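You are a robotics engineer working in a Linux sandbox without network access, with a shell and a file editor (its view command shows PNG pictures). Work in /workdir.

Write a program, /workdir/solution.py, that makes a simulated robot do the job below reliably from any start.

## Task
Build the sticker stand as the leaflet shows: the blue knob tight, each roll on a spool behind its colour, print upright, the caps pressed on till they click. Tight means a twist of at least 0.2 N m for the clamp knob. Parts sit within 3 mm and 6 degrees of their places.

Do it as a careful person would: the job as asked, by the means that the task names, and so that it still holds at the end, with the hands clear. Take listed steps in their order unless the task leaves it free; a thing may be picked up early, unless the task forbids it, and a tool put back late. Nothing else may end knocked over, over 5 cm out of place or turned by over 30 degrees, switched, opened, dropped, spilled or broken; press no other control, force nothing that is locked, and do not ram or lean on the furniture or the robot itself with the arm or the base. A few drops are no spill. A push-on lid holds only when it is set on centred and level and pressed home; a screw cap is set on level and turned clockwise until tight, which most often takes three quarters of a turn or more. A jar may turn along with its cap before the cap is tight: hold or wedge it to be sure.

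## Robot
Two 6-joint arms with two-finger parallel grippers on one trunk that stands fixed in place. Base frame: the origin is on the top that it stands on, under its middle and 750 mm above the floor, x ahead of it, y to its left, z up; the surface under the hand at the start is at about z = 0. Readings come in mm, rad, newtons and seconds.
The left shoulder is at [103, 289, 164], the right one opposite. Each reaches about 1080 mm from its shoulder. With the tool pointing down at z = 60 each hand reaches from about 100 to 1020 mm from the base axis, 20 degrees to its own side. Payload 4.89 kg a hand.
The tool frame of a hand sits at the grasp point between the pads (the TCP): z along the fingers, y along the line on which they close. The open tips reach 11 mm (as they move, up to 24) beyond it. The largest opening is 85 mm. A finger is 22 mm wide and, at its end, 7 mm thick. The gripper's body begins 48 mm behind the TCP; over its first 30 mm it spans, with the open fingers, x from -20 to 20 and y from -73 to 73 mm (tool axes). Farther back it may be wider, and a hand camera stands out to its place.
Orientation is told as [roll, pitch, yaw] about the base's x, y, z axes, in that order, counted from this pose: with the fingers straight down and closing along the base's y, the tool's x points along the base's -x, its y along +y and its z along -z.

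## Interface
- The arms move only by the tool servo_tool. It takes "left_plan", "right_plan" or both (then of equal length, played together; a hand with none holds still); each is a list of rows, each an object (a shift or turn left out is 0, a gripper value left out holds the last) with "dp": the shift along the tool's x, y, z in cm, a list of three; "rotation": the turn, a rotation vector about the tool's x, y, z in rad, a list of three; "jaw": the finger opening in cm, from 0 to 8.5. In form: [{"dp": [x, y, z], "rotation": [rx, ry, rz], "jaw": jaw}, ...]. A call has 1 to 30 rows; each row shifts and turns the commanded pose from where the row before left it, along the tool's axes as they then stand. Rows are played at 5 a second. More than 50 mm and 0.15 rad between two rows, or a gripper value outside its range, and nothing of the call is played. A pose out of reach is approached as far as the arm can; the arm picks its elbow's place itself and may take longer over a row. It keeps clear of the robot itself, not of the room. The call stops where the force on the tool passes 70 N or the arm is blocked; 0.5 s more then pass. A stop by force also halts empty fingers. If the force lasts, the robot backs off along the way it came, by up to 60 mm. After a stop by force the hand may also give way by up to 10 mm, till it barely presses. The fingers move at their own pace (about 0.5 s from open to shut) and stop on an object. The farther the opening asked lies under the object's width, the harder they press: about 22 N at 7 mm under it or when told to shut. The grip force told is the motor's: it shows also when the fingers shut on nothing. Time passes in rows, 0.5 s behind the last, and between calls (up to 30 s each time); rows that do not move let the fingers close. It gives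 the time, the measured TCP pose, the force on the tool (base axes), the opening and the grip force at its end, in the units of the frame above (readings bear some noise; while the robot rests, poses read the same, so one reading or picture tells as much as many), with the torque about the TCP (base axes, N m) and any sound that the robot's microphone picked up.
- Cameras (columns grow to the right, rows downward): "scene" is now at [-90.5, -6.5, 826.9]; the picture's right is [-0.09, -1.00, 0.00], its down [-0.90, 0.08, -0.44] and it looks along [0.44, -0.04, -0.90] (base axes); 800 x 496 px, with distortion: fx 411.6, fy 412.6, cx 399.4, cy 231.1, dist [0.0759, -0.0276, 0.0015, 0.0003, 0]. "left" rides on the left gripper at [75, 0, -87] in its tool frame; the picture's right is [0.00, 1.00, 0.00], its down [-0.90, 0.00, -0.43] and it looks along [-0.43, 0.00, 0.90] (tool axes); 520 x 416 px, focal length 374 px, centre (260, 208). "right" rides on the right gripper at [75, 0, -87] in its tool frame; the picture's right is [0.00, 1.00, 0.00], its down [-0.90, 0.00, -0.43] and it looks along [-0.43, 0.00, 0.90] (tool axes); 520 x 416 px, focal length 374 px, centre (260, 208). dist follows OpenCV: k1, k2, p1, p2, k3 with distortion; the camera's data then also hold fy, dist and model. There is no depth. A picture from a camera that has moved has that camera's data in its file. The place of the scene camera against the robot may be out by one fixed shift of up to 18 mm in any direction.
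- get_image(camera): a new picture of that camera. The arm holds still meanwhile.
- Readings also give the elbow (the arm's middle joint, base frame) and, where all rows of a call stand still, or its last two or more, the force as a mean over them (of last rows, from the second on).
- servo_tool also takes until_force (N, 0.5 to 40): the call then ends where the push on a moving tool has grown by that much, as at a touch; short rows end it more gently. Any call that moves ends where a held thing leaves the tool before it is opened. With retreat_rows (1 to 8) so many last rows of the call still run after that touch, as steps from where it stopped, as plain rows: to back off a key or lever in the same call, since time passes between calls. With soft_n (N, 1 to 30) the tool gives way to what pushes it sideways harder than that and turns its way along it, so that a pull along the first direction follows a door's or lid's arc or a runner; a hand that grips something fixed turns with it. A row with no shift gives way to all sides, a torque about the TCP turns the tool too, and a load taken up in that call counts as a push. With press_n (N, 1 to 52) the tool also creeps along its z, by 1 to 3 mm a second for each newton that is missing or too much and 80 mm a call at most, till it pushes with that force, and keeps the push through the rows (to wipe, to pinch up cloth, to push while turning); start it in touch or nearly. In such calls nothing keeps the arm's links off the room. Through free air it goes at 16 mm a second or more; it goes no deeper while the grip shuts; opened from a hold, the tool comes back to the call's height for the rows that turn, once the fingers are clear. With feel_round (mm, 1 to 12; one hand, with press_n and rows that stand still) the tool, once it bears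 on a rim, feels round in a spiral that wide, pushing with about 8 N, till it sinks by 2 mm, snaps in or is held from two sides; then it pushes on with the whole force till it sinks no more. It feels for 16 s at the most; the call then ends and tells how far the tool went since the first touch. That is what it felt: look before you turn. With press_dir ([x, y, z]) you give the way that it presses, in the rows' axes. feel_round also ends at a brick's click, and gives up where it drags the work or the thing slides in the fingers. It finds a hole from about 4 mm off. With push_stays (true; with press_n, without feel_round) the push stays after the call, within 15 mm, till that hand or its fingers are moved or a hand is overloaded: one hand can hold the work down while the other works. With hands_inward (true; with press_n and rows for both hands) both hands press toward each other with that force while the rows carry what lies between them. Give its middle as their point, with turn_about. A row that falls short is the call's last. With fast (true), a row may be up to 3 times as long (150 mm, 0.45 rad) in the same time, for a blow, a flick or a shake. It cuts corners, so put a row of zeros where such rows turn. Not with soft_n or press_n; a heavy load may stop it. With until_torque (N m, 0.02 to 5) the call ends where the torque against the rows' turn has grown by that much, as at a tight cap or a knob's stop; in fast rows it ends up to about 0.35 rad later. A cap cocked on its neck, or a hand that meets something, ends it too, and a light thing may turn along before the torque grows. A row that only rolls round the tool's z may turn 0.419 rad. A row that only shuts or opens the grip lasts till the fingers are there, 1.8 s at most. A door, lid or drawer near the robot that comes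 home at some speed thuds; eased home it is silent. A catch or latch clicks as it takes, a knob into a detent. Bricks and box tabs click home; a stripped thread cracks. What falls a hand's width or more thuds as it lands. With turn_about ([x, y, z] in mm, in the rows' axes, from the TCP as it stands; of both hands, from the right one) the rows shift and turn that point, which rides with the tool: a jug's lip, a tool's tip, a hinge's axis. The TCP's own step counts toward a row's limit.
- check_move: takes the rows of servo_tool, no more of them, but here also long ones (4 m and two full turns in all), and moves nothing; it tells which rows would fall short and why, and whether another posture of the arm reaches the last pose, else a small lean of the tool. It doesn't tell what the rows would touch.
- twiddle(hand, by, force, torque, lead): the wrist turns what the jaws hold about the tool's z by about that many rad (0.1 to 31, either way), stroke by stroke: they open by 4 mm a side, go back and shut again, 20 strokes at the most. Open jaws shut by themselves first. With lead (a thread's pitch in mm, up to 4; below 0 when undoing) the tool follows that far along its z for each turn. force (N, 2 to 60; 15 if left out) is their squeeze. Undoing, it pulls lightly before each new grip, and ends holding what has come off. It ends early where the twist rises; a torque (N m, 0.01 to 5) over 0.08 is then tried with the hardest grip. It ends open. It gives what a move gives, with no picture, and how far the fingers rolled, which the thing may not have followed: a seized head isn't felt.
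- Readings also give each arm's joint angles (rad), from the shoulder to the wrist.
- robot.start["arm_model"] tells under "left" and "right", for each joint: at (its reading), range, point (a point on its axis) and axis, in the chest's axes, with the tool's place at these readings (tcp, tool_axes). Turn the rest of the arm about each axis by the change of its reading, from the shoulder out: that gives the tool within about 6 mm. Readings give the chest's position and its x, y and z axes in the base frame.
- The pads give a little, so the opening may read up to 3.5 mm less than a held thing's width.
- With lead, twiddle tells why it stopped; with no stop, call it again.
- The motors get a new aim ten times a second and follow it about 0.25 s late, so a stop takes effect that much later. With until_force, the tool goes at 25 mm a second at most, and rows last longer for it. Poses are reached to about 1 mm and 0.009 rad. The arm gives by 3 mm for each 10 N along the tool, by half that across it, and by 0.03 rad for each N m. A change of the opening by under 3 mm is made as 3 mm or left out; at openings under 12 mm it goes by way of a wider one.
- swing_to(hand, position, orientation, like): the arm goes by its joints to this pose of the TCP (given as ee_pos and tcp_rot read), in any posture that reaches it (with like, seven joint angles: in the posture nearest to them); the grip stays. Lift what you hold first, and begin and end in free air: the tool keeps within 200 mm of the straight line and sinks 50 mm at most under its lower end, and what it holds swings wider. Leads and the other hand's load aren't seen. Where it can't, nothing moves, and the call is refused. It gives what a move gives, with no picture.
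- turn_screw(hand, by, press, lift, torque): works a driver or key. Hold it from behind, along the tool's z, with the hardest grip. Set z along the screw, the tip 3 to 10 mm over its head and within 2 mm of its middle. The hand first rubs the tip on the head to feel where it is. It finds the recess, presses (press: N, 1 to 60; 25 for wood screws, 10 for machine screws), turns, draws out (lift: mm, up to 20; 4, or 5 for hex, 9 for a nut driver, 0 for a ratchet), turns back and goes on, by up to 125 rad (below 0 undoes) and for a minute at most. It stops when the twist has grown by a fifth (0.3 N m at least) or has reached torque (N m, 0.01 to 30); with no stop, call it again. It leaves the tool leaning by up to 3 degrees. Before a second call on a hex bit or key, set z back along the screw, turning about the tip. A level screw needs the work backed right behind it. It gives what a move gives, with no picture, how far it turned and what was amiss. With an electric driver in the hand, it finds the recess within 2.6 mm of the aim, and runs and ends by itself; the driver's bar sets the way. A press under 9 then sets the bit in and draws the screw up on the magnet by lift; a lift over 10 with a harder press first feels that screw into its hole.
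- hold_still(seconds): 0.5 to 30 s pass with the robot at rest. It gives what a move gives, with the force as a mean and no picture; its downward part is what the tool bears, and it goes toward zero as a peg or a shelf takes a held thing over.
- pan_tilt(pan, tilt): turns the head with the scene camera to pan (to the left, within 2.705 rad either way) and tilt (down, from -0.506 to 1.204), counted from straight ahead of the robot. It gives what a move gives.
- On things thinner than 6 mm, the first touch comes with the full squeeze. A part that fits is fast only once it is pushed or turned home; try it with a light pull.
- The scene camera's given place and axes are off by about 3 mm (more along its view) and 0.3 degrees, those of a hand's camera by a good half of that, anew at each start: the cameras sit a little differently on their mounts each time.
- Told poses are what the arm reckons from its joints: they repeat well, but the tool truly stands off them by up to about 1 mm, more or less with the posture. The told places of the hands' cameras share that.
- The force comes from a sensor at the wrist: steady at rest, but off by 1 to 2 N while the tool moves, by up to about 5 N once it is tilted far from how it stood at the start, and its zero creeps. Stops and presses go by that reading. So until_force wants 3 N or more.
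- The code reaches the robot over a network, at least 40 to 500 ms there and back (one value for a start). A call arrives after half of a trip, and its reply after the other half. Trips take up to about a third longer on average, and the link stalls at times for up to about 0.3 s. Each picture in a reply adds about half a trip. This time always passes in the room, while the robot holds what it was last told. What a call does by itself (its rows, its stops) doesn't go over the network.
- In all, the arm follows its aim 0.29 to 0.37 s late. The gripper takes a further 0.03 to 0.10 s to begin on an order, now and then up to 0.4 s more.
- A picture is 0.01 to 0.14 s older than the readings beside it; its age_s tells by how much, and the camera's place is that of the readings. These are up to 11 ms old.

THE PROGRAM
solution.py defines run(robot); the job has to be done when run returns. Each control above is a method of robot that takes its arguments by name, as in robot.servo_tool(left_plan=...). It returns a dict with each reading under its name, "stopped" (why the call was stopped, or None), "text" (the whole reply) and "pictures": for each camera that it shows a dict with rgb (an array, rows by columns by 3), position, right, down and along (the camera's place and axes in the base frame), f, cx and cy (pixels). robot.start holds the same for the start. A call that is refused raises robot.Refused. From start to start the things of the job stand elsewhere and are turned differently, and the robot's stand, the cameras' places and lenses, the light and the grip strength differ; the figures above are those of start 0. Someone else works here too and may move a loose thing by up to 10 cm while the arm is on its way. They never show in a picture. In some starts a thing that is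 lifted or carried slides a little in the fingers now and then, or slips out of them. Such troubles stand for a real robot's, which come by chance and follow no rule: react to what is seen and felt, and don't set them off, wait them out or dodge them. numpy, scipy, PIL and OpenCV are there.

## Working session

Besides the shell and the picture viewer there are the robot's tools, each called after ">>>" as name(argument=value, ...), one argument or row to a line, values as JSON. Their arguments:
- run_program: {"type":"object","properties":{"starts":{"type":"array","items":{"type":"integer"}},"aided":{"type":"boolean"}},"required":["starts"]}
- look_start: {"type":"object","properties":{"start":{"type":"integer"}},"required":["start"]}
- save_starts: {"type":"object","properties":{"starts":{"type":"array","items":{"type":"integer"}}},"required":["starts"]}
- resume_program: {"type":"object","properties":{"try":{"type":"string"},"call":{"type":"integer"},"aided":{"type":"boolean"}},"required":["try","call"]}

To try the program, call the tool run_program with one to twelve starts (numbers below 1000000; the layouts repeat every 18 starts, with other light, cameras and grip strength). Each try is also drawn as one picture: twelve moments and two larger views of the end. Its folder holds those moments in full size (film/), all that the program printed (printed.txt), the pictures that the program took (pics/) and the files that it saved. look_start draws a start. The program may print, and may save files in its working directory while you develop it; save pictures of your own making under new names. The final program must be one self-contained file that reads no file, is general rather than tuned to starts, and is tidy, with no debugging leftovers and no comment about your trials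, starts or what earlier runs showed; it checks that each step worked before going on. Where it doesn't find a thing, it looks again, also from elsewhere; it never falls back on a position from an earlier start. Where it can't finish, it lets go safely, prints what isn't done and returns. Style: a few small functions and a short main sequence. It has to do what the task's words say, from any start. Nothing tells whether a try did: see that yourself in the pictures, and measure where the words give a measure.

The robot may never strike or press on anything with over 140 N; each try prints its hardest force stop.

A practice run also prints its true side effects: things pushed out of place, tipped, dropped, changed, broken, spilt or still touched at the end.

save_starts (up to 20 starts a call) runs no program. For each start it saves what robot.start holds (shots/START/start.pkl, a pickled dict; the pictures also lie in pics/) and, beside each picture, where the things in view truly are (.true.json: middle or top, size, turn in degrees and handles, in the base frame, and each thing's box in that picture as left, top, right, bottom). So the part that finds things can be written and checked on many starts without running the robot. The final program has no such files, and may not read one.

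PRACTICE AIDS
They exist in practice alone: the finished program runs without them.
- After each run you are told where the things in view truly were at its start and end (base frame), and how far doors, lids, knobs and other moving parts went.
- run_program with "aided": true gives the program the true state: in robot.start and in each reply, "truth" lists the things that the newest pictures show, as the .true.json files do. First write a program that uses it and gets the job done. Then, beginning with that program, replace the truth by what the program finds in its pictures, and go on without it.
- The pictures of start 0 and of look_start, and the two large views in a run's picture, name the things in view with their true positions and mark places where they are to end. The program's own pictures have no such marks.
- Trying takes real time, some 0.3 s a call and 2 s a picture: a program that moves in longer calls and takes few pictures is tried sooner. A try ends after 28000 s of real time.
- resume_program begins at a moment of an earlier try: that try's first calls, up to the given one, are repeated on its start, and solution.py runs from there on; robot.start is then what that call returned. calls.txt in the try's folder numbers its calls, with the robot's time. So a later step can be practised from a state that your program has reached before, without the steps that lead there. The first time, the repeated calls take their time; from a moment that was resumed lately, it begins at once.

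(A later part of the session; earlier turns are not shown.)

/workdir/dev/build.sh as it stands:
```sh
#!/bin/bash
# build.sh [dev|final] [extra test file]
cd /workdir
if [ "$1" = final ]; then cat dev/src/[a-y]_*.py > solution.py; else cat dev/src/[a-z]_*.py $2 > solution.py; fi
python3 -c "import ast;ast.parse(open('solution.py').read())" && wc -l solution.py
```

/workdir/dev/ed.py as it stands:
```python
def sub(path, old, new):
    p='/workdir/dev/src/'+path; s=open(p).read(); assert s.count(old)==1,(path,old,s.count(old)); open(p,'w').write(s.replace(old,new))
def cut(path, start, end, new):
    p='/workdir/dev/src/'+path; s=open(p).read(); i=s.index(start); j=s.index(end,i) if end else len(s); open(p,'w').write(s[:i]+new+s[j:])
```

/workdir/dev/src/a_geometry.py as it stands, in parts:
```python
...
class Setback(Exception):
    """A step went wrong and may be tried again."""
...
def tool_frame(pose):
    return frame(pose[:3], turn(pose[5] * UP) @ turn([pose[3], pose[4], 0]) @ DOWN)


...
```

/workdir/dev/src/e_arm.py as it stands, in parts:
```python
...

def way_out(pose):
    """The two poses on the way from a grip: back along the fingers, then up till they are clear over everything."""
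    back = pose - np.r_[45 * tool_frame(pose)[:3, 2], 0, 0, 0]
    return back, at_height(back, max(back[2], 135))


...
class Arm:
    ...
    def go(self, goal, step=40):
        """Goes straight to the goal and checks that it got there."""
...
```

```bash
cd /workdir; sed -n 790,1050p solution.py; cat dev/t_res.py dev/t_drop.py; cat dev/src/z_hook.py
```

```text
    def look_at_seat(self, step):
        """The place of the part on this step's pin, or None if none is on it."""
        self.arm.go(np.r_[self.seat(step)[:2, 3], 150, 0, 0, step.part.yaw])
        view = self.look_at_stand()
        place = follow(view, step.part, raised(self.seat(step), 4), (3, 3, 10), least=step.part.least)
        if place is not None and apart(place, self.seat(step)) < 3.5 and has_colour(view, step.part, place):
            return place

    def roomy_grips(self, kind, part, place):
        """The grips of this kind that have room, each with its pose; the best first, ways that bumped last."""
        obstacles, choices = self.obstacles(but=Thing(part, place)), []
        above = obstacles[:, 2] > max(part.shape.lowest(place), floor_at(self.stand, place[:3, 3])) + 3
        obstacles = obstacles[above & (np.linalg.norm(obstacles[:, :2] - place[:2, 3], axis=1) > 13)]
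        for grip in kind(part, place):
            tool = grip.place @ grip.tool
            pose, room = self.arm.pose_of(tool), self.arm.room(tool, grip.opening, obstacles)
            if room > 1:
                cost = grip.cost + 6 * sum(abs(tool[:3, 1] @ line) > 0.95 for line in self.bumps)
                choices.append((cost + 0.3 * abs(pose[5] - part.yaw) - 0.12 * min(room, 12), grip, pose))
        return [choice[1:] for choice in sorted(choices, key=lambda choice: choice[0])]

    def approach(self, kind, part, place):
        """Brings the hand over the best grip of this kind that is within reach and returns that, or None."""
        for grip, pose in self.roomy_grips(kind, part, place)[:40]:
            back, over = way_out(pose)
            if self.arm.reaches(over, back, pose, at_height(pose, 160), HOME):
                self.arm.go(over)
                return grip

    def reach_for(self, part, place):
        """Brings either hand over the part, along its bore if that can be, looks again and returns the grip."""
        if place[1, 3] * self.arm.sign > 170:
            self.change_arms()
        for kind, other_arm in product((straight_grips, slanted_grips), (False, True)):
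            if other_arm and self.roomy_grips(kind, part, place):
                self.change_arms()
            grip = self.approach(kind, part, place)
            if grip:
                place = self.see(self.arm.look(), part, grip.place, (8, 8, 12), tilts_about(grip.place))
                grip = self.approach(kind, part, place)
            if grip:
                return grip
        raise Setback('there is no way to grip it')

    def see(self, view, part, place, reach, tilts=()):
        """The place of a part that has to be near this one."""
        place = follow(view, part, place, reach, tilts, least=part.least)
        if place is None:
            raise Setback('it is not where it was')
        return place

    def pick(self, part, place):
        """Grips the part, looking at it once more with the fingers round it."""
        grip = self.reach_for(part, place)
        arm = self.arm
        arm.jaw(grip.opening)
        pose = arm.pose_of(grip.place @ grip.tool)
        if arm.probe(way_out(pose)[0], step=10) or arm.probe(pose, step=10):
            self.bumps.append(tool_frame(pose)[:3, 1])
            raise Setback('the fingers met something')
        self.bumps = []
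        view = arm.look()
        place = self.see(view, part, grip.place, (3, 3, 3))
        arm.jaw(0)
        if abs(arm.width - grip.width) > 3.5:
            raise Setback('the fingers missed it')
        held = inverse(tool_frame(arm.pose)) @ self.right_way_up(view, part, place)
        held[1, 3] = inverse(grip.tool)[1, 3]
        arm.held, arm.held_width = Thing(part, held), arm.width
        self.loose = [thing for thing in self.loose if not overlap(thing, Thing(part, place))]

    def see_held(self, view):
        """The place of the held part in this picture; it may have slid in the fingers."""
        part, held = self.arm.held
        place = self.see(view, part, view.tool @ held, (4, 4, 20), tilts_about(view.tool))
        self.arm.held = Thing(part, inverse(view.tool) @ place)
        return place

    def pose_for(self, place):
        """The pose that brings the held part to this place."""
        return self.arm.pose_of(place @ inverse(self.arm.held.place))

    def carry(self, goal, height):
        """Up to this height, across, and gently down toward the goal."""
        self.arm.go(at_height(self.arm.aim, height), 25)
        self.arm.go(at_height(goal, height), 25)
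        self.arm.probe(goal, step=10)

    def clear_height(self, goal):
        """The height of the hand at which the held part passes over all on its way, even if it slides down."""
        (part, held), obstacles = self.arm.held, self.obstacles()
        height = max(self.arm.aim[2] + 15, goal[2])
        for pose in np.linspace(self.arm.aim, goal, 30):
            place = tool_frame(pose) @ held
            beneath = part.shape.contains(apply(inverse(upright(place)), obstacles) * [1, 1, 0], 24)
            height = max(height, obstacles[beneath, 2].max(initial=0) + 26 + pose[2] - place[2, 3])
        return height

    def lower(self, step):
        """Lowers the held part on its pin, feeling round for it if need be; tells whether it is seen to be down."""
        for feel in (False, False, True, False):
            if feel:
                self.arm.press(12, feel_round=3)
            else:
                depth = (tool_frame(self.arm.pose) @ self.arm.held.place - self.seat(step))[2, 3] + 4
                self.arm.probe(self.arm.aim - [0, 0, depth, 0, 0, 0], step=max(2, depth / 15))
            if (self.see_held(self.arm.look()) - self.stand)[2, 3] < step.lowered:
                return True
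        return False

    def set_on(self, step):
        """Brings the held part over its pin, lines it up with the stand in one picture and lowers it."""
        over = step.tip + 6 - step.seat[2]
        self.check_grip()
        goal = self.pose_for(raised(self.seat(step), over))
        self.carry(goal, self.clear_height(goal))
        for _ in range(3):
            self.see_held(self.look_at_stand())
            self.check_grip()
            self.arm.go(self.pose_for(raised(self.seat(step), over - 3)))
            if self.lower(step):
                return
            self.arm.go(at_height(self.arm.aim, self.pose_for(raised(self.seat(step), over))[2]), 15)
        raise Setback('it does not go on')

    def check_grip(self):
        """Makes sure that the held part lies along the fingers and is held by its body."""
        part, held = self.arm.held
        if tilt_of(frame(axes=DOWN) @ held) > (0.2 if part is BAR else 0.07) or self.arm.held_width < part.width / 2:
            raise Setback('it has to be set down and gripped anew')

    def start_thread(self):
        """Turns the held knob under a light push until a light pull shows that its thread has caught."""
        for _ in range(3):
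            self.arm.press(6, roll=1, until_torque=0.3)
            if self.arm.probe(self.arm.aim + [0, 0, 6, 0, 0, 0], step=1, force=12):
                return
        raise Setback('its thread does not catch')

    def tighten(self, step):
        """Turns the knob clockwise until it is down on the bar and the twist is well above what counts as tight."""
        arm, seat = self.arm, self.seat(step)
        arm.held = None
        for _ in range(7):
            reply = arm.read(self.robot.twiddle(hand=arm.side, by=30, force=20, torque=0.35, lead=1.0))
            arm.aim = arm.pose
            if arm.width < 20:
                break
            if 'torque asked' in reply['text'] and (self.see(arm.look(), KNOB, seat, (3, 3, 8)) - seat)[2, 3] < 3:
                return
            arm.go(np.r_[arm.aim[:2], max(arm.aim[2], seat[2, 3] + KNOB.grip), 0, 0, arm.aim[5]])
        raise Setback('it does not get tight')

    def click(self):
        """Presses the cap until it is heard to snap on."""
        for force in (45, 52):
            self.arm.press(force)
            if 'snap' in self.arm.heard:
                return
        raise Setback('it does not click')

    def carry_to_free_spot(self):
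        """Brings the held part over a free spot of the board, as upright as the hand can lean there."""
        arm, (part, held), obstacles = self.arm, self.arm.held, self.obstacles()
        slant, nearest, tall = slant_of(held), cKDTree(obstacles[:, :2]), obstacles[obstacles[:, 2] > BOARD_TOP + 3]
        leans, choices = np.unique(np.clip(slant, LEAN_LIMITS[0], [0.6, 0.8, LEAN_LIMITS[1]])), []
        for x, y, yaw, lean in grid(np.r_[-125:61:45], np.r_[-360:361:60], np.r_[0:12] * np.pi / 6, leans):
            tool = tool_frame([0, 0, 0, 0, lean, yaw])
            edges = apply(tool @ held, part.shape.edges[:, :3])
            shift = apply(self.stand, [x, y, BOARD_TOP]) - [*edges.mean(0)[:2], edges[:, 2].min()]
            room, pose = nearest.query((edges + shift)[:, :2])[0].min(), arm.pose_of(frame(shift) @ tool)
            if room > 8 and arm.room(tool_frame(pose), arm.opening, tall) > 5:
                way = np.linalg.norm((pose - arm.aim) * [1, 1, 0, 0, 0, 2000 if part is BAR else 30])
                choices.append((way - 20 * min(room, 30) + 1000 * abs(slant - lean), pose))
        for _, pose in sorted(choices, key=lambda choice: choice[0])[:200]:
            regrip = np.r_[apply(tool_frame(pose) @ held, part.shape.middle)[:2], 35, 0, 0, part.yaw]
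            if arm.reaches(at_height(arm.aim, 160), at_height(pose, 160), pose, *way_out(pose), HOME, regrip):
                return self.carry(pose + [0, 0, 25, 0, 0, 0], self.clear_height(pose) if part is BAR else 160)

    def let_go(self):
        """Opens as far as the fingers were when they came, draws them out and opens wide."""
        self.arm.jaw(self.arm.opening)
        for pose in way_out(self.arm.aim):
            self.arm.go(pose)
        self.arm.jaw(85)

    def attempt(self, step, lost_at):
        """One go at a step; lost_at holds the spot where the go before it failed, if one did."""
        part, seated = step.part, None
        if lost_at:
            self.find_stand()
            seated = self.look_at_seat(step)
        self.pick(part, self.locate(step, lost_at) if seated is None else seated)
        if seated is None:
            self.arm.heard = ''
        if seated is None or not self.lower(step):
            self.set_on(step)
        if part is KNOB:
            self.start_thread()
            self.tighten(step)
        if part is CAP:
            self.click()
        self.let_go()
        place = self.look_at_seat(step)
        if place is None or abs((place - self.seat(step))[2, 3]) > 6 or tilt_of(place) > 0.08:
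            raise Setback('it does not sit right')
        self.fitted.append(step)

    def do(self, step):
        """Does a step, starting it anew after each setback."""
        lost_at = []
        for _ in range(12):
            try:
                return self.attempt(step, lost_at)
            except (Setback, self.robot.Refused) as trouble:
                print(f'{step.part.name}: {trouble}')
                self.upset.add(step.part)
                lost_at = [self.free_hand()]
        raise Setback(f'the {step.part.name} could not be fitted')

    def free_hand(self):
        """Puts down what is held and gets clear; returns where the hand let go."""
        arm = self.arm
        with suppress(Setback):
            if arm.held:
                self.carry_to_free_spot()
        with suppress(Setback):
            if arm.held:
                arm.probe(at_height(arm.aim, 10), step=4)
        spot = arm.pose[:2]
        with suppress(Setback):
            self.let_go()
        return spot


def leaflet_steps(rolls):
    """The steps in the leaflet's order, for the rolls that the labels ask for from right to left."""
    return [Step(BAR, (STUD_X, 0, 20), STUD_TIP, 22), Step(KNOB, (STUD_X, 0, 32), STUD_TIP, 39.5),
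            *(Step(SPOOL, (SPINDLE_X, y, 23), SPINDLE_TIP, 25) for y in LANES),
            *(Step(roll, (SPINDLE_X, y, 27), SPINDLE_TIP, 29.5) for roll, y in zip(rolls[::-1], LANES[::-1])),
            *(Step(CAP, (SPINDLE_X, y, 71), SPINDLE_TIP, 80) for y in LANES[::-1])]


def run(robot):
    bench = Bench(robot)
    try:
        bench.spread_arms()
        bench.change_arms()
        bench.find_stand()
        for spot in LOOKOUTS[:3]:
            bench.survey(spot)
        for step in leaflet_steps(list(bench.words)):
            bench.do(step)
        bench.arm.go_aside(parked=False)
        print('The sticker stand is built.')
    except (Setback, robot.Refused) as trouble:
        undone = leaflet_steps(list(bench.words) or ROLLS)[len(bench.fitted):]
        print(f'Stopped: {trouble}. Not fitted: {", ".join(step.part.name for step in undone) or "nothing"}.')


def _test(robot):
    b,steps=_bench(robot,0,'right')
    b.upset.add(BAR)
    try: b.do(steps[0]); print('BAR ON')
    except Setback as e: print('FAILED',e)
    b.arm.go_aside(False)


def _test(robot):
    """lets the bar fall at some point of its way and fits it from there"""
    import zlib
    b=Bench(robot); b.spread_arms(); b.change_arms(); b.find_stand()
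    for spot in LOOKOUTS[:3]: b.survey(spot)
    step=leaflet_steps(list(b.words))[0]
    rng=np.random.default_rng(zlib.crc32(robot.start['pictures']['left']['rgb'].tobytes()))
    x=rng.uniform(*_XS)
    def drop(step):
        goal=b.pose_for(raised(b.seat(step),28)); h=b.clear_height(goal)
        goal[0]+=x-STUD_X; b.arm.go(at_height(b.arm.aim,h),25); b.arm.go(at_height(goal,h),25)
        del b.set_on; b.arm.jaw(42); raise Setback(f'DROP at {x:.0f}')
    b.set_on=drop
    try: b.do(step); print('BAR ON')
    except Setback as e: print('FAILED',e)
    b.arm.go_aside(False)
_XS=(-68,-54)


# ================= dev hook
import pickle as _pk, time as _time
np.set_printoptions(precision=2,suppress=True,linewidth=200)
_TXT=open('log.txt','w'); _LOG=[]
def _log(*a): print(*a,file=_TXT,flush=True)
def _pl(p): return None if p is None else f'{p[:3,3]} tilt {np.degrees(tilt_of(p)):.1f} yaw {np.degrees(np.arctan2(p[1,0],p[0,0])):.1f}'
_read=Arm.read
def _r(s,reply):
    _read(s,reply); s.reply=reply
    if 'fingers rolled' in reply.get('text',''): _show('twiddle')(None,s)
    return reply
Arm.read=_r
def _wrap(cls,name,after):
    f=getattr(cls,name) if cls else globals()[name]
    def g(*a,**k):
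        out='RAISED'
        try: out=f(*a,**k); return out
        finally: after(out,*a,**k)
    setattr(cls,name,g) if cls else globals().__setitem__(name,g)
def _show(what):
    def after(out,s,*a,**k):
        r=s.reply
        extra=' | '.join(l for l in r['text'].split('\n') if not l.startswith(('clock','left_','right_','chest','head pan','right joints','left joints','hardest press')))[:230]
        _log(f"[{r['clock']}]",s.side[0],what,*a,*k.items(),'=',out,'->',s.pose,'f',r[s.side+'_ft_force'],'w',s.width,extra)
    return after
for _n in ('go','probe','press','jaw'): _wrap(Arm,_n,_show(_n))
_wrap(Arm,'reaches',lambda out,s,*g,**k: out is True or _log('  unreachable',g[min(2,len(g)-1)]))
_wrap(Arm,'calibrate',lambda out,s: _log('  mount',(inverse(s.told_mount)@s.mount)[:3,3]))
_look=Arm.look
def _lk(s):
    get=s.robot.get_image; keep={}
    class R:
        def get_image(self,**k): keep['r']=get(**k); return keep['r']
    rob=s.robot; s.robot=R()
    try: v=_look(s)
    finally: s.robot=rob
    pic=dict(keep['r']['pictures'][s.side]); pic['png']=cv2.imencode('.png',pic.pop('rgb'))[1]
    import sys; tag=' '.join(sys._getframe(i).f_code.co_name for i in (1,2))
    _LOG.append(dict(tag=tag,side=s.side,pic=pic,truth=keep['r'].get('truth'),pose=s.pose.copy(),w=s.width,told=s.told_mount,mount=s.mount,i=len(_LOG)))
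    _log('look',len(_LOG)-1,tag); return v
Arm.look=_lk
_follow=follow
def follow(view,part,place,reach,*a,**k):
    p=_follow(view,part,place,reach,*a,**k); places=[place]
    import sys
    if sys._getframe(1).f_code.co_name not in('find_parts','<listcomp>','<genexpr>'):
        q=p if p is not None else view.fit(part.shape,places[0],reach,0.08)[1]
        _log('  follow',part.name,'OK' if p is not None else 'LOST',_pl(q),'d',(q-places[0])[:3,3],f'score {view.scores(part.shape,q)[0]:.2f}')
    return p
_wrap(Bench,'survey',lambda out,s,*a,**k: _log('  survey',np.array(a[0]).round(),k,' '.join(f'{t.part.name[:5]}{t.place[:3,3].round().astype(int)}'+(f't{np.degrees(tilt_of(t.place)):.0f}h{np.degrees(np.arctan2(t.place[1,2],t.place[0,2])):.0f}' if tilt_of(t.place)>.01 else '') for t in (out if isinstance(out,list) else []))))
_wrap(Bench,'look_at_stand',lambda out,s: _log('  stand',_pl(s.stand),'RAISED' if isinstance(out,str) else f'score {out.scores(LABELS,s.stand)[0]:.2f}'))
_wrap(Bench,'attempt',lambda out,s,step,*a: _log('== FIT',step.part.name,step.seat,out))
_print=print
def print(*a,**k):
    _print(*a,**k)
    if 'file' not in k: _log('PRINT',*a)
_run=run
def run(robot):
    if 'right' not in robot.start.get('pictures',{}) or 'left' not in robot.start.get('pictures',{}):
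        robot.start['pictures']={s:robot.get_image(camera=s)['pictures'][s] for s in ('left','right')}
    try: (globals().get('_test') or _run)(robot)
    finally: _pk.dump(_LOG,open('log.pkl','wb'))
def _bench(robot,done,side,survey=()):
    b=Bench(robot)
    if b.arm.side!=side: b.arm,b.idle_arm=b.idle_arm,b.arm
    b.let_go()
    if b.idle_arm.pose[2]<600: b.idle_arm.go_aside(True)
    b.arm.go_over((270,0)); b.arm.calibrate(); b.find_stand()
    steps=leaflet_steps(list(b.words)); b.fitted=steps[:done]
    for spot in LOOKOUTS[:3]: b.survey(spot,survey)
    return b,steps
def _topple(b,step):
    """turns a part toward upside down"""
    g=globals(); keep=slant_of,straight_grips
    g['slant_of']=lambda held: np.arctan2(-held[0,2],held[2,2]); g['straight_grips']=lambda *a: iter(())
    try:
        b.pick(step.part,b.locate(step,[])); return b.free_hand()
    except Setback as e: print('topple',step.part.name,e); return b.free_hand()
    finally: g['slant_of'],g['straight_grips']=keep
```

```bash
cd /workdir; ls -d */ | head -20; ls tries 2>/dev/null | tail -8; d=$(ls -d tries/056_start2021* 2>/dev/null); echo $d; grep -n "" $d/log.txt | sed -n 30,75p | cut -c1-260
```

```text
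dev/
pics/
runs/
shots/
start0/
grep: /log.txt: No such file or directory
```

```bash
cd /workdir; ls runs | tail -8; d=runs/056_start2021; ls $d; f=$(find $d -name log.txt); grep -n "" $f | sed -n 28,75p | cut -c1-260
```

```text
054_start2013
055_start2013
056_start2013
056_start2020
056_start2021
056_start2022
056_start2023
056_start2024
calls.txt
film
film.png
log.pkl
log.txt
pics
printed.txt
solution.py
28:[40.3] r jaw 42 = None -> [127.4   26.5  135.    -0.12   0.04   1.83] f [0.2, 0.0, 0.0] w 42.0 
29:[43.4] r probe [127.17  26.17  79.73  -0.12   0.04   1.83] ('step', 10) = False -> [127.6   26.6   80.    -0.12   0.04   1.83] f [0.0, 0.1, 0.4] w 42.0 
30:[46.0] r probe [132.79  25.7   35.09  -0.12   0.04   1.83] ('step', 10) = False -> [133.1   26.    34.9   -0.12   0.04   1.83] f [-0.3, 0.0, 0.3] w 41.7 
31:look 7 _lk pick
32:  follow guide bar OK [136.11  26.14   6.27] tilt 7.0 yaw 14.6 d [-0.06  0.73 -2.03] score 0.86
33:[48.2] r jaw 0 = None -> [133.    26.    35.    -0.12   0.04   1.82] f [-0.5, -0.1, 0.3] w 21.9 
34:[49.5] r go [132.79  25.7   98.14  -0.12   0.04   1.83] 25 = None -> [132.8   25.8   98.5   -0.12   0.04   1.82] f [0.2, 0.2, -3.0] w 21.9 
35:[51.5] r go [250.95 -40.01  98.14  -0.     0.     1.57] 25 = None -> [251.7  -40.4   98.2   -0.    -0.     1.57] f [-0.4, 0.1, -2.4] w 21.9 
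36:[52.7] r jaw 42 = None -> [251.5  -40.2   98.2   -0.    -0.     1.57] f [-0.2, 0.7, 0.0] w 41.7 
37:== FIT guide bar (-55, 0, 20) RAISED
38:PRINT guide bar: DROP at -68
39:[53.6] r jaw 42 = None -> [251.5  -40.2   98.2   -0.    -0.     1.57] f [-0.2, 0.4, 0.3] w 41.7 
40:[54.8] r go [251.05 -40.15 143.16  -0.    -0.     1.57] = None -> [251.2  -40.1  143.4   -0.    -0.01   1.57] f [0.1, 0.1, -0.6] w 42.0 
41:[55.8] r go [251.05 -40.15 143.16  -0.    -0.     1.57] = None -> [251.3  -40.1  143.1   -0.    -0.     1.57] f [-0.1, 0.2, -0.6] w 42.0 
42:[57.1] r jaw 85 = None -> [251.3  -40.1  143.1   -0.    -0.     1.57] f [0.0, 0.3, -0.6] w 85.2 
43:[60.6] r go [300.     0.   280.     0.     0.45  -0.  ] = None -> [300.5    0.5  279.9   -0.     0.45  -0.  ] f [-0.3, -0.1, 0.3] w 85.2 
44:look 8 _lk find_stand
45:[64.3] r go [263.89 -39.45 150.     0.     0.     1.57] = None -> [263.8  -39.1  149.8    0.    -0.     1.57] f [-0.3, -0.1, -0.2] w 85.2 
46:look 9 _lk look_at_stand
47:  stand [319.84 -39.79   0.94] tilt 0.0 yaw -0.1 score 0.97
48:  follow guide bar LOST [260.56 -36.75  32.43] tilt 2.5 yaw 0.3 d [-4.27  2.98  7.49] score 0.17
49:[68.3] r go [281.5  -40.2  280.     0.     0.45  -0.  ] = None -> [281.4  -39.9  280.3   -0.     0.45  -0.  ] f [-0.1, -0.3, 0.2] w 85.2 
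50:look 10 _lk survey
51:  follow guide bar OK [235.56 -41.41  31.43] tilt 111.9 yaw -174.9 d [ 0.25 -1.66 -1.16] score 0.63
52:  survey [252. -40.] {} yello[ 283 -274   10] cap[ 199 -274   10] guide[236 -41  31]t112h179
53:[72.6] r go [265.56 -41.41 180.     0.     0.45  -0.  ] = None -> [265.8  -41.7  180.3   -0.     0.45  -0.  ] f [-0.3, 0.0, 1.0] w 85.2 
54:look 11 _lk survey
55:  follow guide bar OK [235.94 -38.24  30.81] tilt 111.9 yaw -1.8 d [ 0.14  0.57 -1.38] score 0.70
56:  survey [236. -41.] {'height': 180} guide[236 -38  31]t112h-180
57:[78.3] r go [176.16  14.5  135.    -0.    -0.5    0.  ] = None -> [176.1   14.2  134.6    0.    -0.51  -0.  ] f [1.4, 0.4, -0.7] w 85.2 
58:look 12 _lk reach_for
59:  follow guide bar OK [237.99 -39.79  28.81] tilt 111.7 yaw 4.2 d [ 2.05 -1.56 -2.  ] score 0.77
60:[80.6] r go [178.67  12.49 135.     0.    -0.5    0.01] = None -> [178.6   12.7  134.1   -0.    -0.5    0.01] f [1.1, 0.5, -1.0] w 85.2 
61:[82.0] r jaw 30 = None -> [178.6   12.7  134.3   -0.    -0.5    0.02] f [0.6, 0.6, -1.1] w 30.3 
62:[85.4] r probe [178.67  12.49  70.31   0.    -0.5    0.01] ('step', 10) = False -> [178.8   12.7   70.5   -0.    -0.5    0.02] f [0.8, 0.5, -0.9] w 30.0 
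63:[88.1] r probe [200.24  12.75  30.82   0.    -0.5    0.01] ('step', 10) = True -> [198.5   13.2   34.2   -0.    -0.5    0.02] f [0.6, 0.7, -0.4] w 30.3 stopped in row 5 (right hand): the force on the tool changed by as much as was asked; the commanded pose 
64:== FIT guide bar (-55, 0, 20) RAISED
65:PRINT guide bar: the fingers met something
66:[89.1] r jaw 30 = None -> [198.5   13.3   34.2   -0.    -0.5    0.02] f [0.6, 0.9, -0.8] w 30.3 
67:[90.2] r go [176.85  12.47  73.64   0.    -0.5    0.01] = None -> [177.1   12.3   74.1   -0.    -0.5    0.02] f [0.9, 0.7, -1.2] w 30.3 
68:[91.4] r go [176.85  12.47 135.     0.    -0.5    0.01] = None -> [177.2   12.8  135.4   -0.    -0.49   0.01] f [0.7, 0.5, -1.2] w 30.3 
69:[92.7] r jaw 85 = None -> [177.3   12.8  135.2   -0.    -0.5    0.01] f [1.0, 0.7, -1.2] w 85.2 
70:[95.4] r go [300.     0.   280.     0.     0.45  -0.  ] = None -> [299.9    0.1  280.2    0.     0.45   0.  ] f [-0.4, 0.4, 0.6] w 85.2 
71:look 13 _lk find_stand
72:[99.1] r go [264.84 -39.73 150.     0.     0.     1.57] = None -> [264.6  -39.5  150.1    0.     0.     1.57] f [-0.3, 0.4, 0.1] w 85.2 
73:look 14 _lk look_at_stand
74:  stand [319.58 -39.99   0.77] tilt 0.0 yaw -0.0 score 0.97
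75:  follow guide bar LOST [260.47 -37.03  32.34] tilt 3.1 yaw 0.4 d [-4.11  2.92  7.57] score 0.17
```

```bash
cd /workdir/dev; cp -r src old/src_057pre; PYTHONPATH=. python3 - <<'E'
from ed import sub
sub('e_arm.py','''def way_out(pose):
    """The two poses on the way from a grip: back along the fingers, then up till they are clear over everything."""
    back = pose - np.r_[45 * tool_frame(pose)[:3, 2], 0, 0, 0]
''','''def drawn_back(pose, distance):
    return pose - np.r_[distance * tool_frame(pose)[:3, 2], 0, 0, 0]


def way_out(pose):
    """The two poses on the way from a grip: back along the fingers, then up till they are clear over everything."""
    back = drawn_back(pose, 45)
''')
sub('f_job.py','''            self.bumps.append(tool_frame(pose)[:3, 1])
            raise Setback('the fingers met something')
''','''            if np.linalg.norm((arm.pose - pose)[:3]) > 5:
                self.bumps.append(tool_frame(pose)[:3, 1])
                raise Setback('the fingers met something')
            arm.go(drawn_back(arm.aim, 2))
''')
E
./build.sh dev /workdir/dev/t_res.py; grep -n "" ../runs/056_start2021/calls.txt | sed -n 38,52p | cut -c1-160
```

```text
1143 solution.py
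38:38 53.6 s servo_tool
39:39 54.8 s servo_tool
40:40 55.8 s servo_tool
41:41 57.1 s servo_tool
42:42 57.3 s check_move
43:43 60.6 s servo_tool
44:44 60.8 s get_image
45:45 64.3 s servo_tool
46:46 64.5 s get_image
47:47 65.0 s check_move
48:48 68.3 s servo_tool
49:49 68.5 s get_image
50:50 71.2 s check_move
51:51 72.6 s servo_tool
52:52 72.8 s get_image
```

>>> resume_program(
  try="056_start2021",
  call=41,
)

```text
start 2021: the program ran to its end; ended at 170 s after 81 calls; force stops 0; side effects: none; picture: runs/057_start2021/film.png
truly, at the start (base frame, mm): roll spool middle [360.0, 200.0, 32.0], turned -90.0 degrees; red sticker roll middle [365.0, -370.0, 28.0], turned -90.0 degrees; roll spool middle [235.0, 205.0, 32.0], turned -90.0 degrees; yellow sticker roll middle [285.0, -275.0, 28.0], turned -90.0 degrees; roll spool middle [300.0, 310.0, 32.0], turned -90.0 degrees; green sticker roll middle [380.0, -275.0, 28.0], turned -90.0 degrees; guide bar middle [133.0, 26.0, 32.0], turned 105.0 degrees; spindle cap middle [200.0, -275.0, 19.0], turned -90.0 degrees; spindle cap middle [205.0, -350.0, 19.0], turned -90.0 degrees; spindle cap middle [280.0, -365.0, 19.0], turned -90.0 degrees; leaflet middle [549.0, -21.0, 133.0], turned -91.0 degrees; sticker stand base middle [320.0, -40.0, 45.0], turned -90.0 degrees; sticker kit board middle [295.0, -40.0, 19.0], turned -90.0 degrees
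truly, at the end (base frame, mm): roll spool middle [360.0, 200.0, 32.0], turned -90.0 degrees; red sticker roll middle [365.0, -370.0, 28.0], turned -90.0 degrees; roll spool middle [235.0, 205.0, 32.0], turned -90.0 degrees; yellow sticker roll middle [285.0, -275.0, 28.0], turned -90.0 degrees; roll spool middle [300.0, 310.0, 32.0], turned -90.0 degrees; green sticker roll middle [380.0, -275.0, 28.0], turned -90.0 degrees; guide bar middle [265.0, -39.0, 46.0], turned 90.0 degrees; spindle cap middle [200.0, -275.0, 19.0], turned -90.0 degrees; spindle cap middle [205.0, -350.0, 19.0], turned -90.0 degrees; spindle cap middle [280.0, -365.0, 19.0], turned -90.0 degrees; clamp knob middle [215.0, 304.0, 17.0], turned -96.0 degrees; leaflet middle [549.0, -21.0, 133.0], turned -91.0 degrees; sticker stand base middle [320.0, -40.0, 45.0], turned -90.0 degrees; sticker kit board middle [295.0, -40.0, 19.0], turned -90.0 degrees
guide bar: it has to be set down and gripped anew
BAR ON
```

```bash
cd /workdir/dev; ./build.sh final; cp -r src old/src_058; awk 'length>120' ../solution.py; grep -n "_log\|pickle\|open(" ../solution.py; python3 -m pyflakes ../solution.py 2>&1 | head; ls ../runs | sed 's/.*start//' | sort -n | uniq | tr '\n' ' '
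```

```text
1054 solution.py
python3.13: No module named pyflakes
0 1 2 4 5 12 14 20 21 22 23 24 25 26 27 28 41 100 101 102 103 104 105 106 107 108 109 110 111 112 113 114 115 116 117 118 119 120 121 122 123 508 517 532 536 2001 2002 2003 2004 2005 2006 2007 2008 2010 2011 2012 2013 2014 2015 2016 2017 2020 2021 2022 2023 2024 3314 4527 5740 6953 8166 9379 10592 11805 13018 14231 15444 20017 31230 42443 53656 64869 76082 87295 98508 109721 220934 332147 443360 600026 610003 620012 630003 640014 650005 660014 670005 680014 690006 700018 710027 800001 810014 820003 830011 840007 850005 860011 870007 880000 890008 900017 910016 920011 925017 930002 935008 940009 945010 950004 955003 960015 970006 980013 990001 
```

```bash
cd /workdir; ls runs | tail -3; cat dev/src/[a-y]_*.py | diff - solution.py && echo "solution.py is the final build"
```

```text
056_start2023
056_start2024
057_start2021
solution.py is the final build
```

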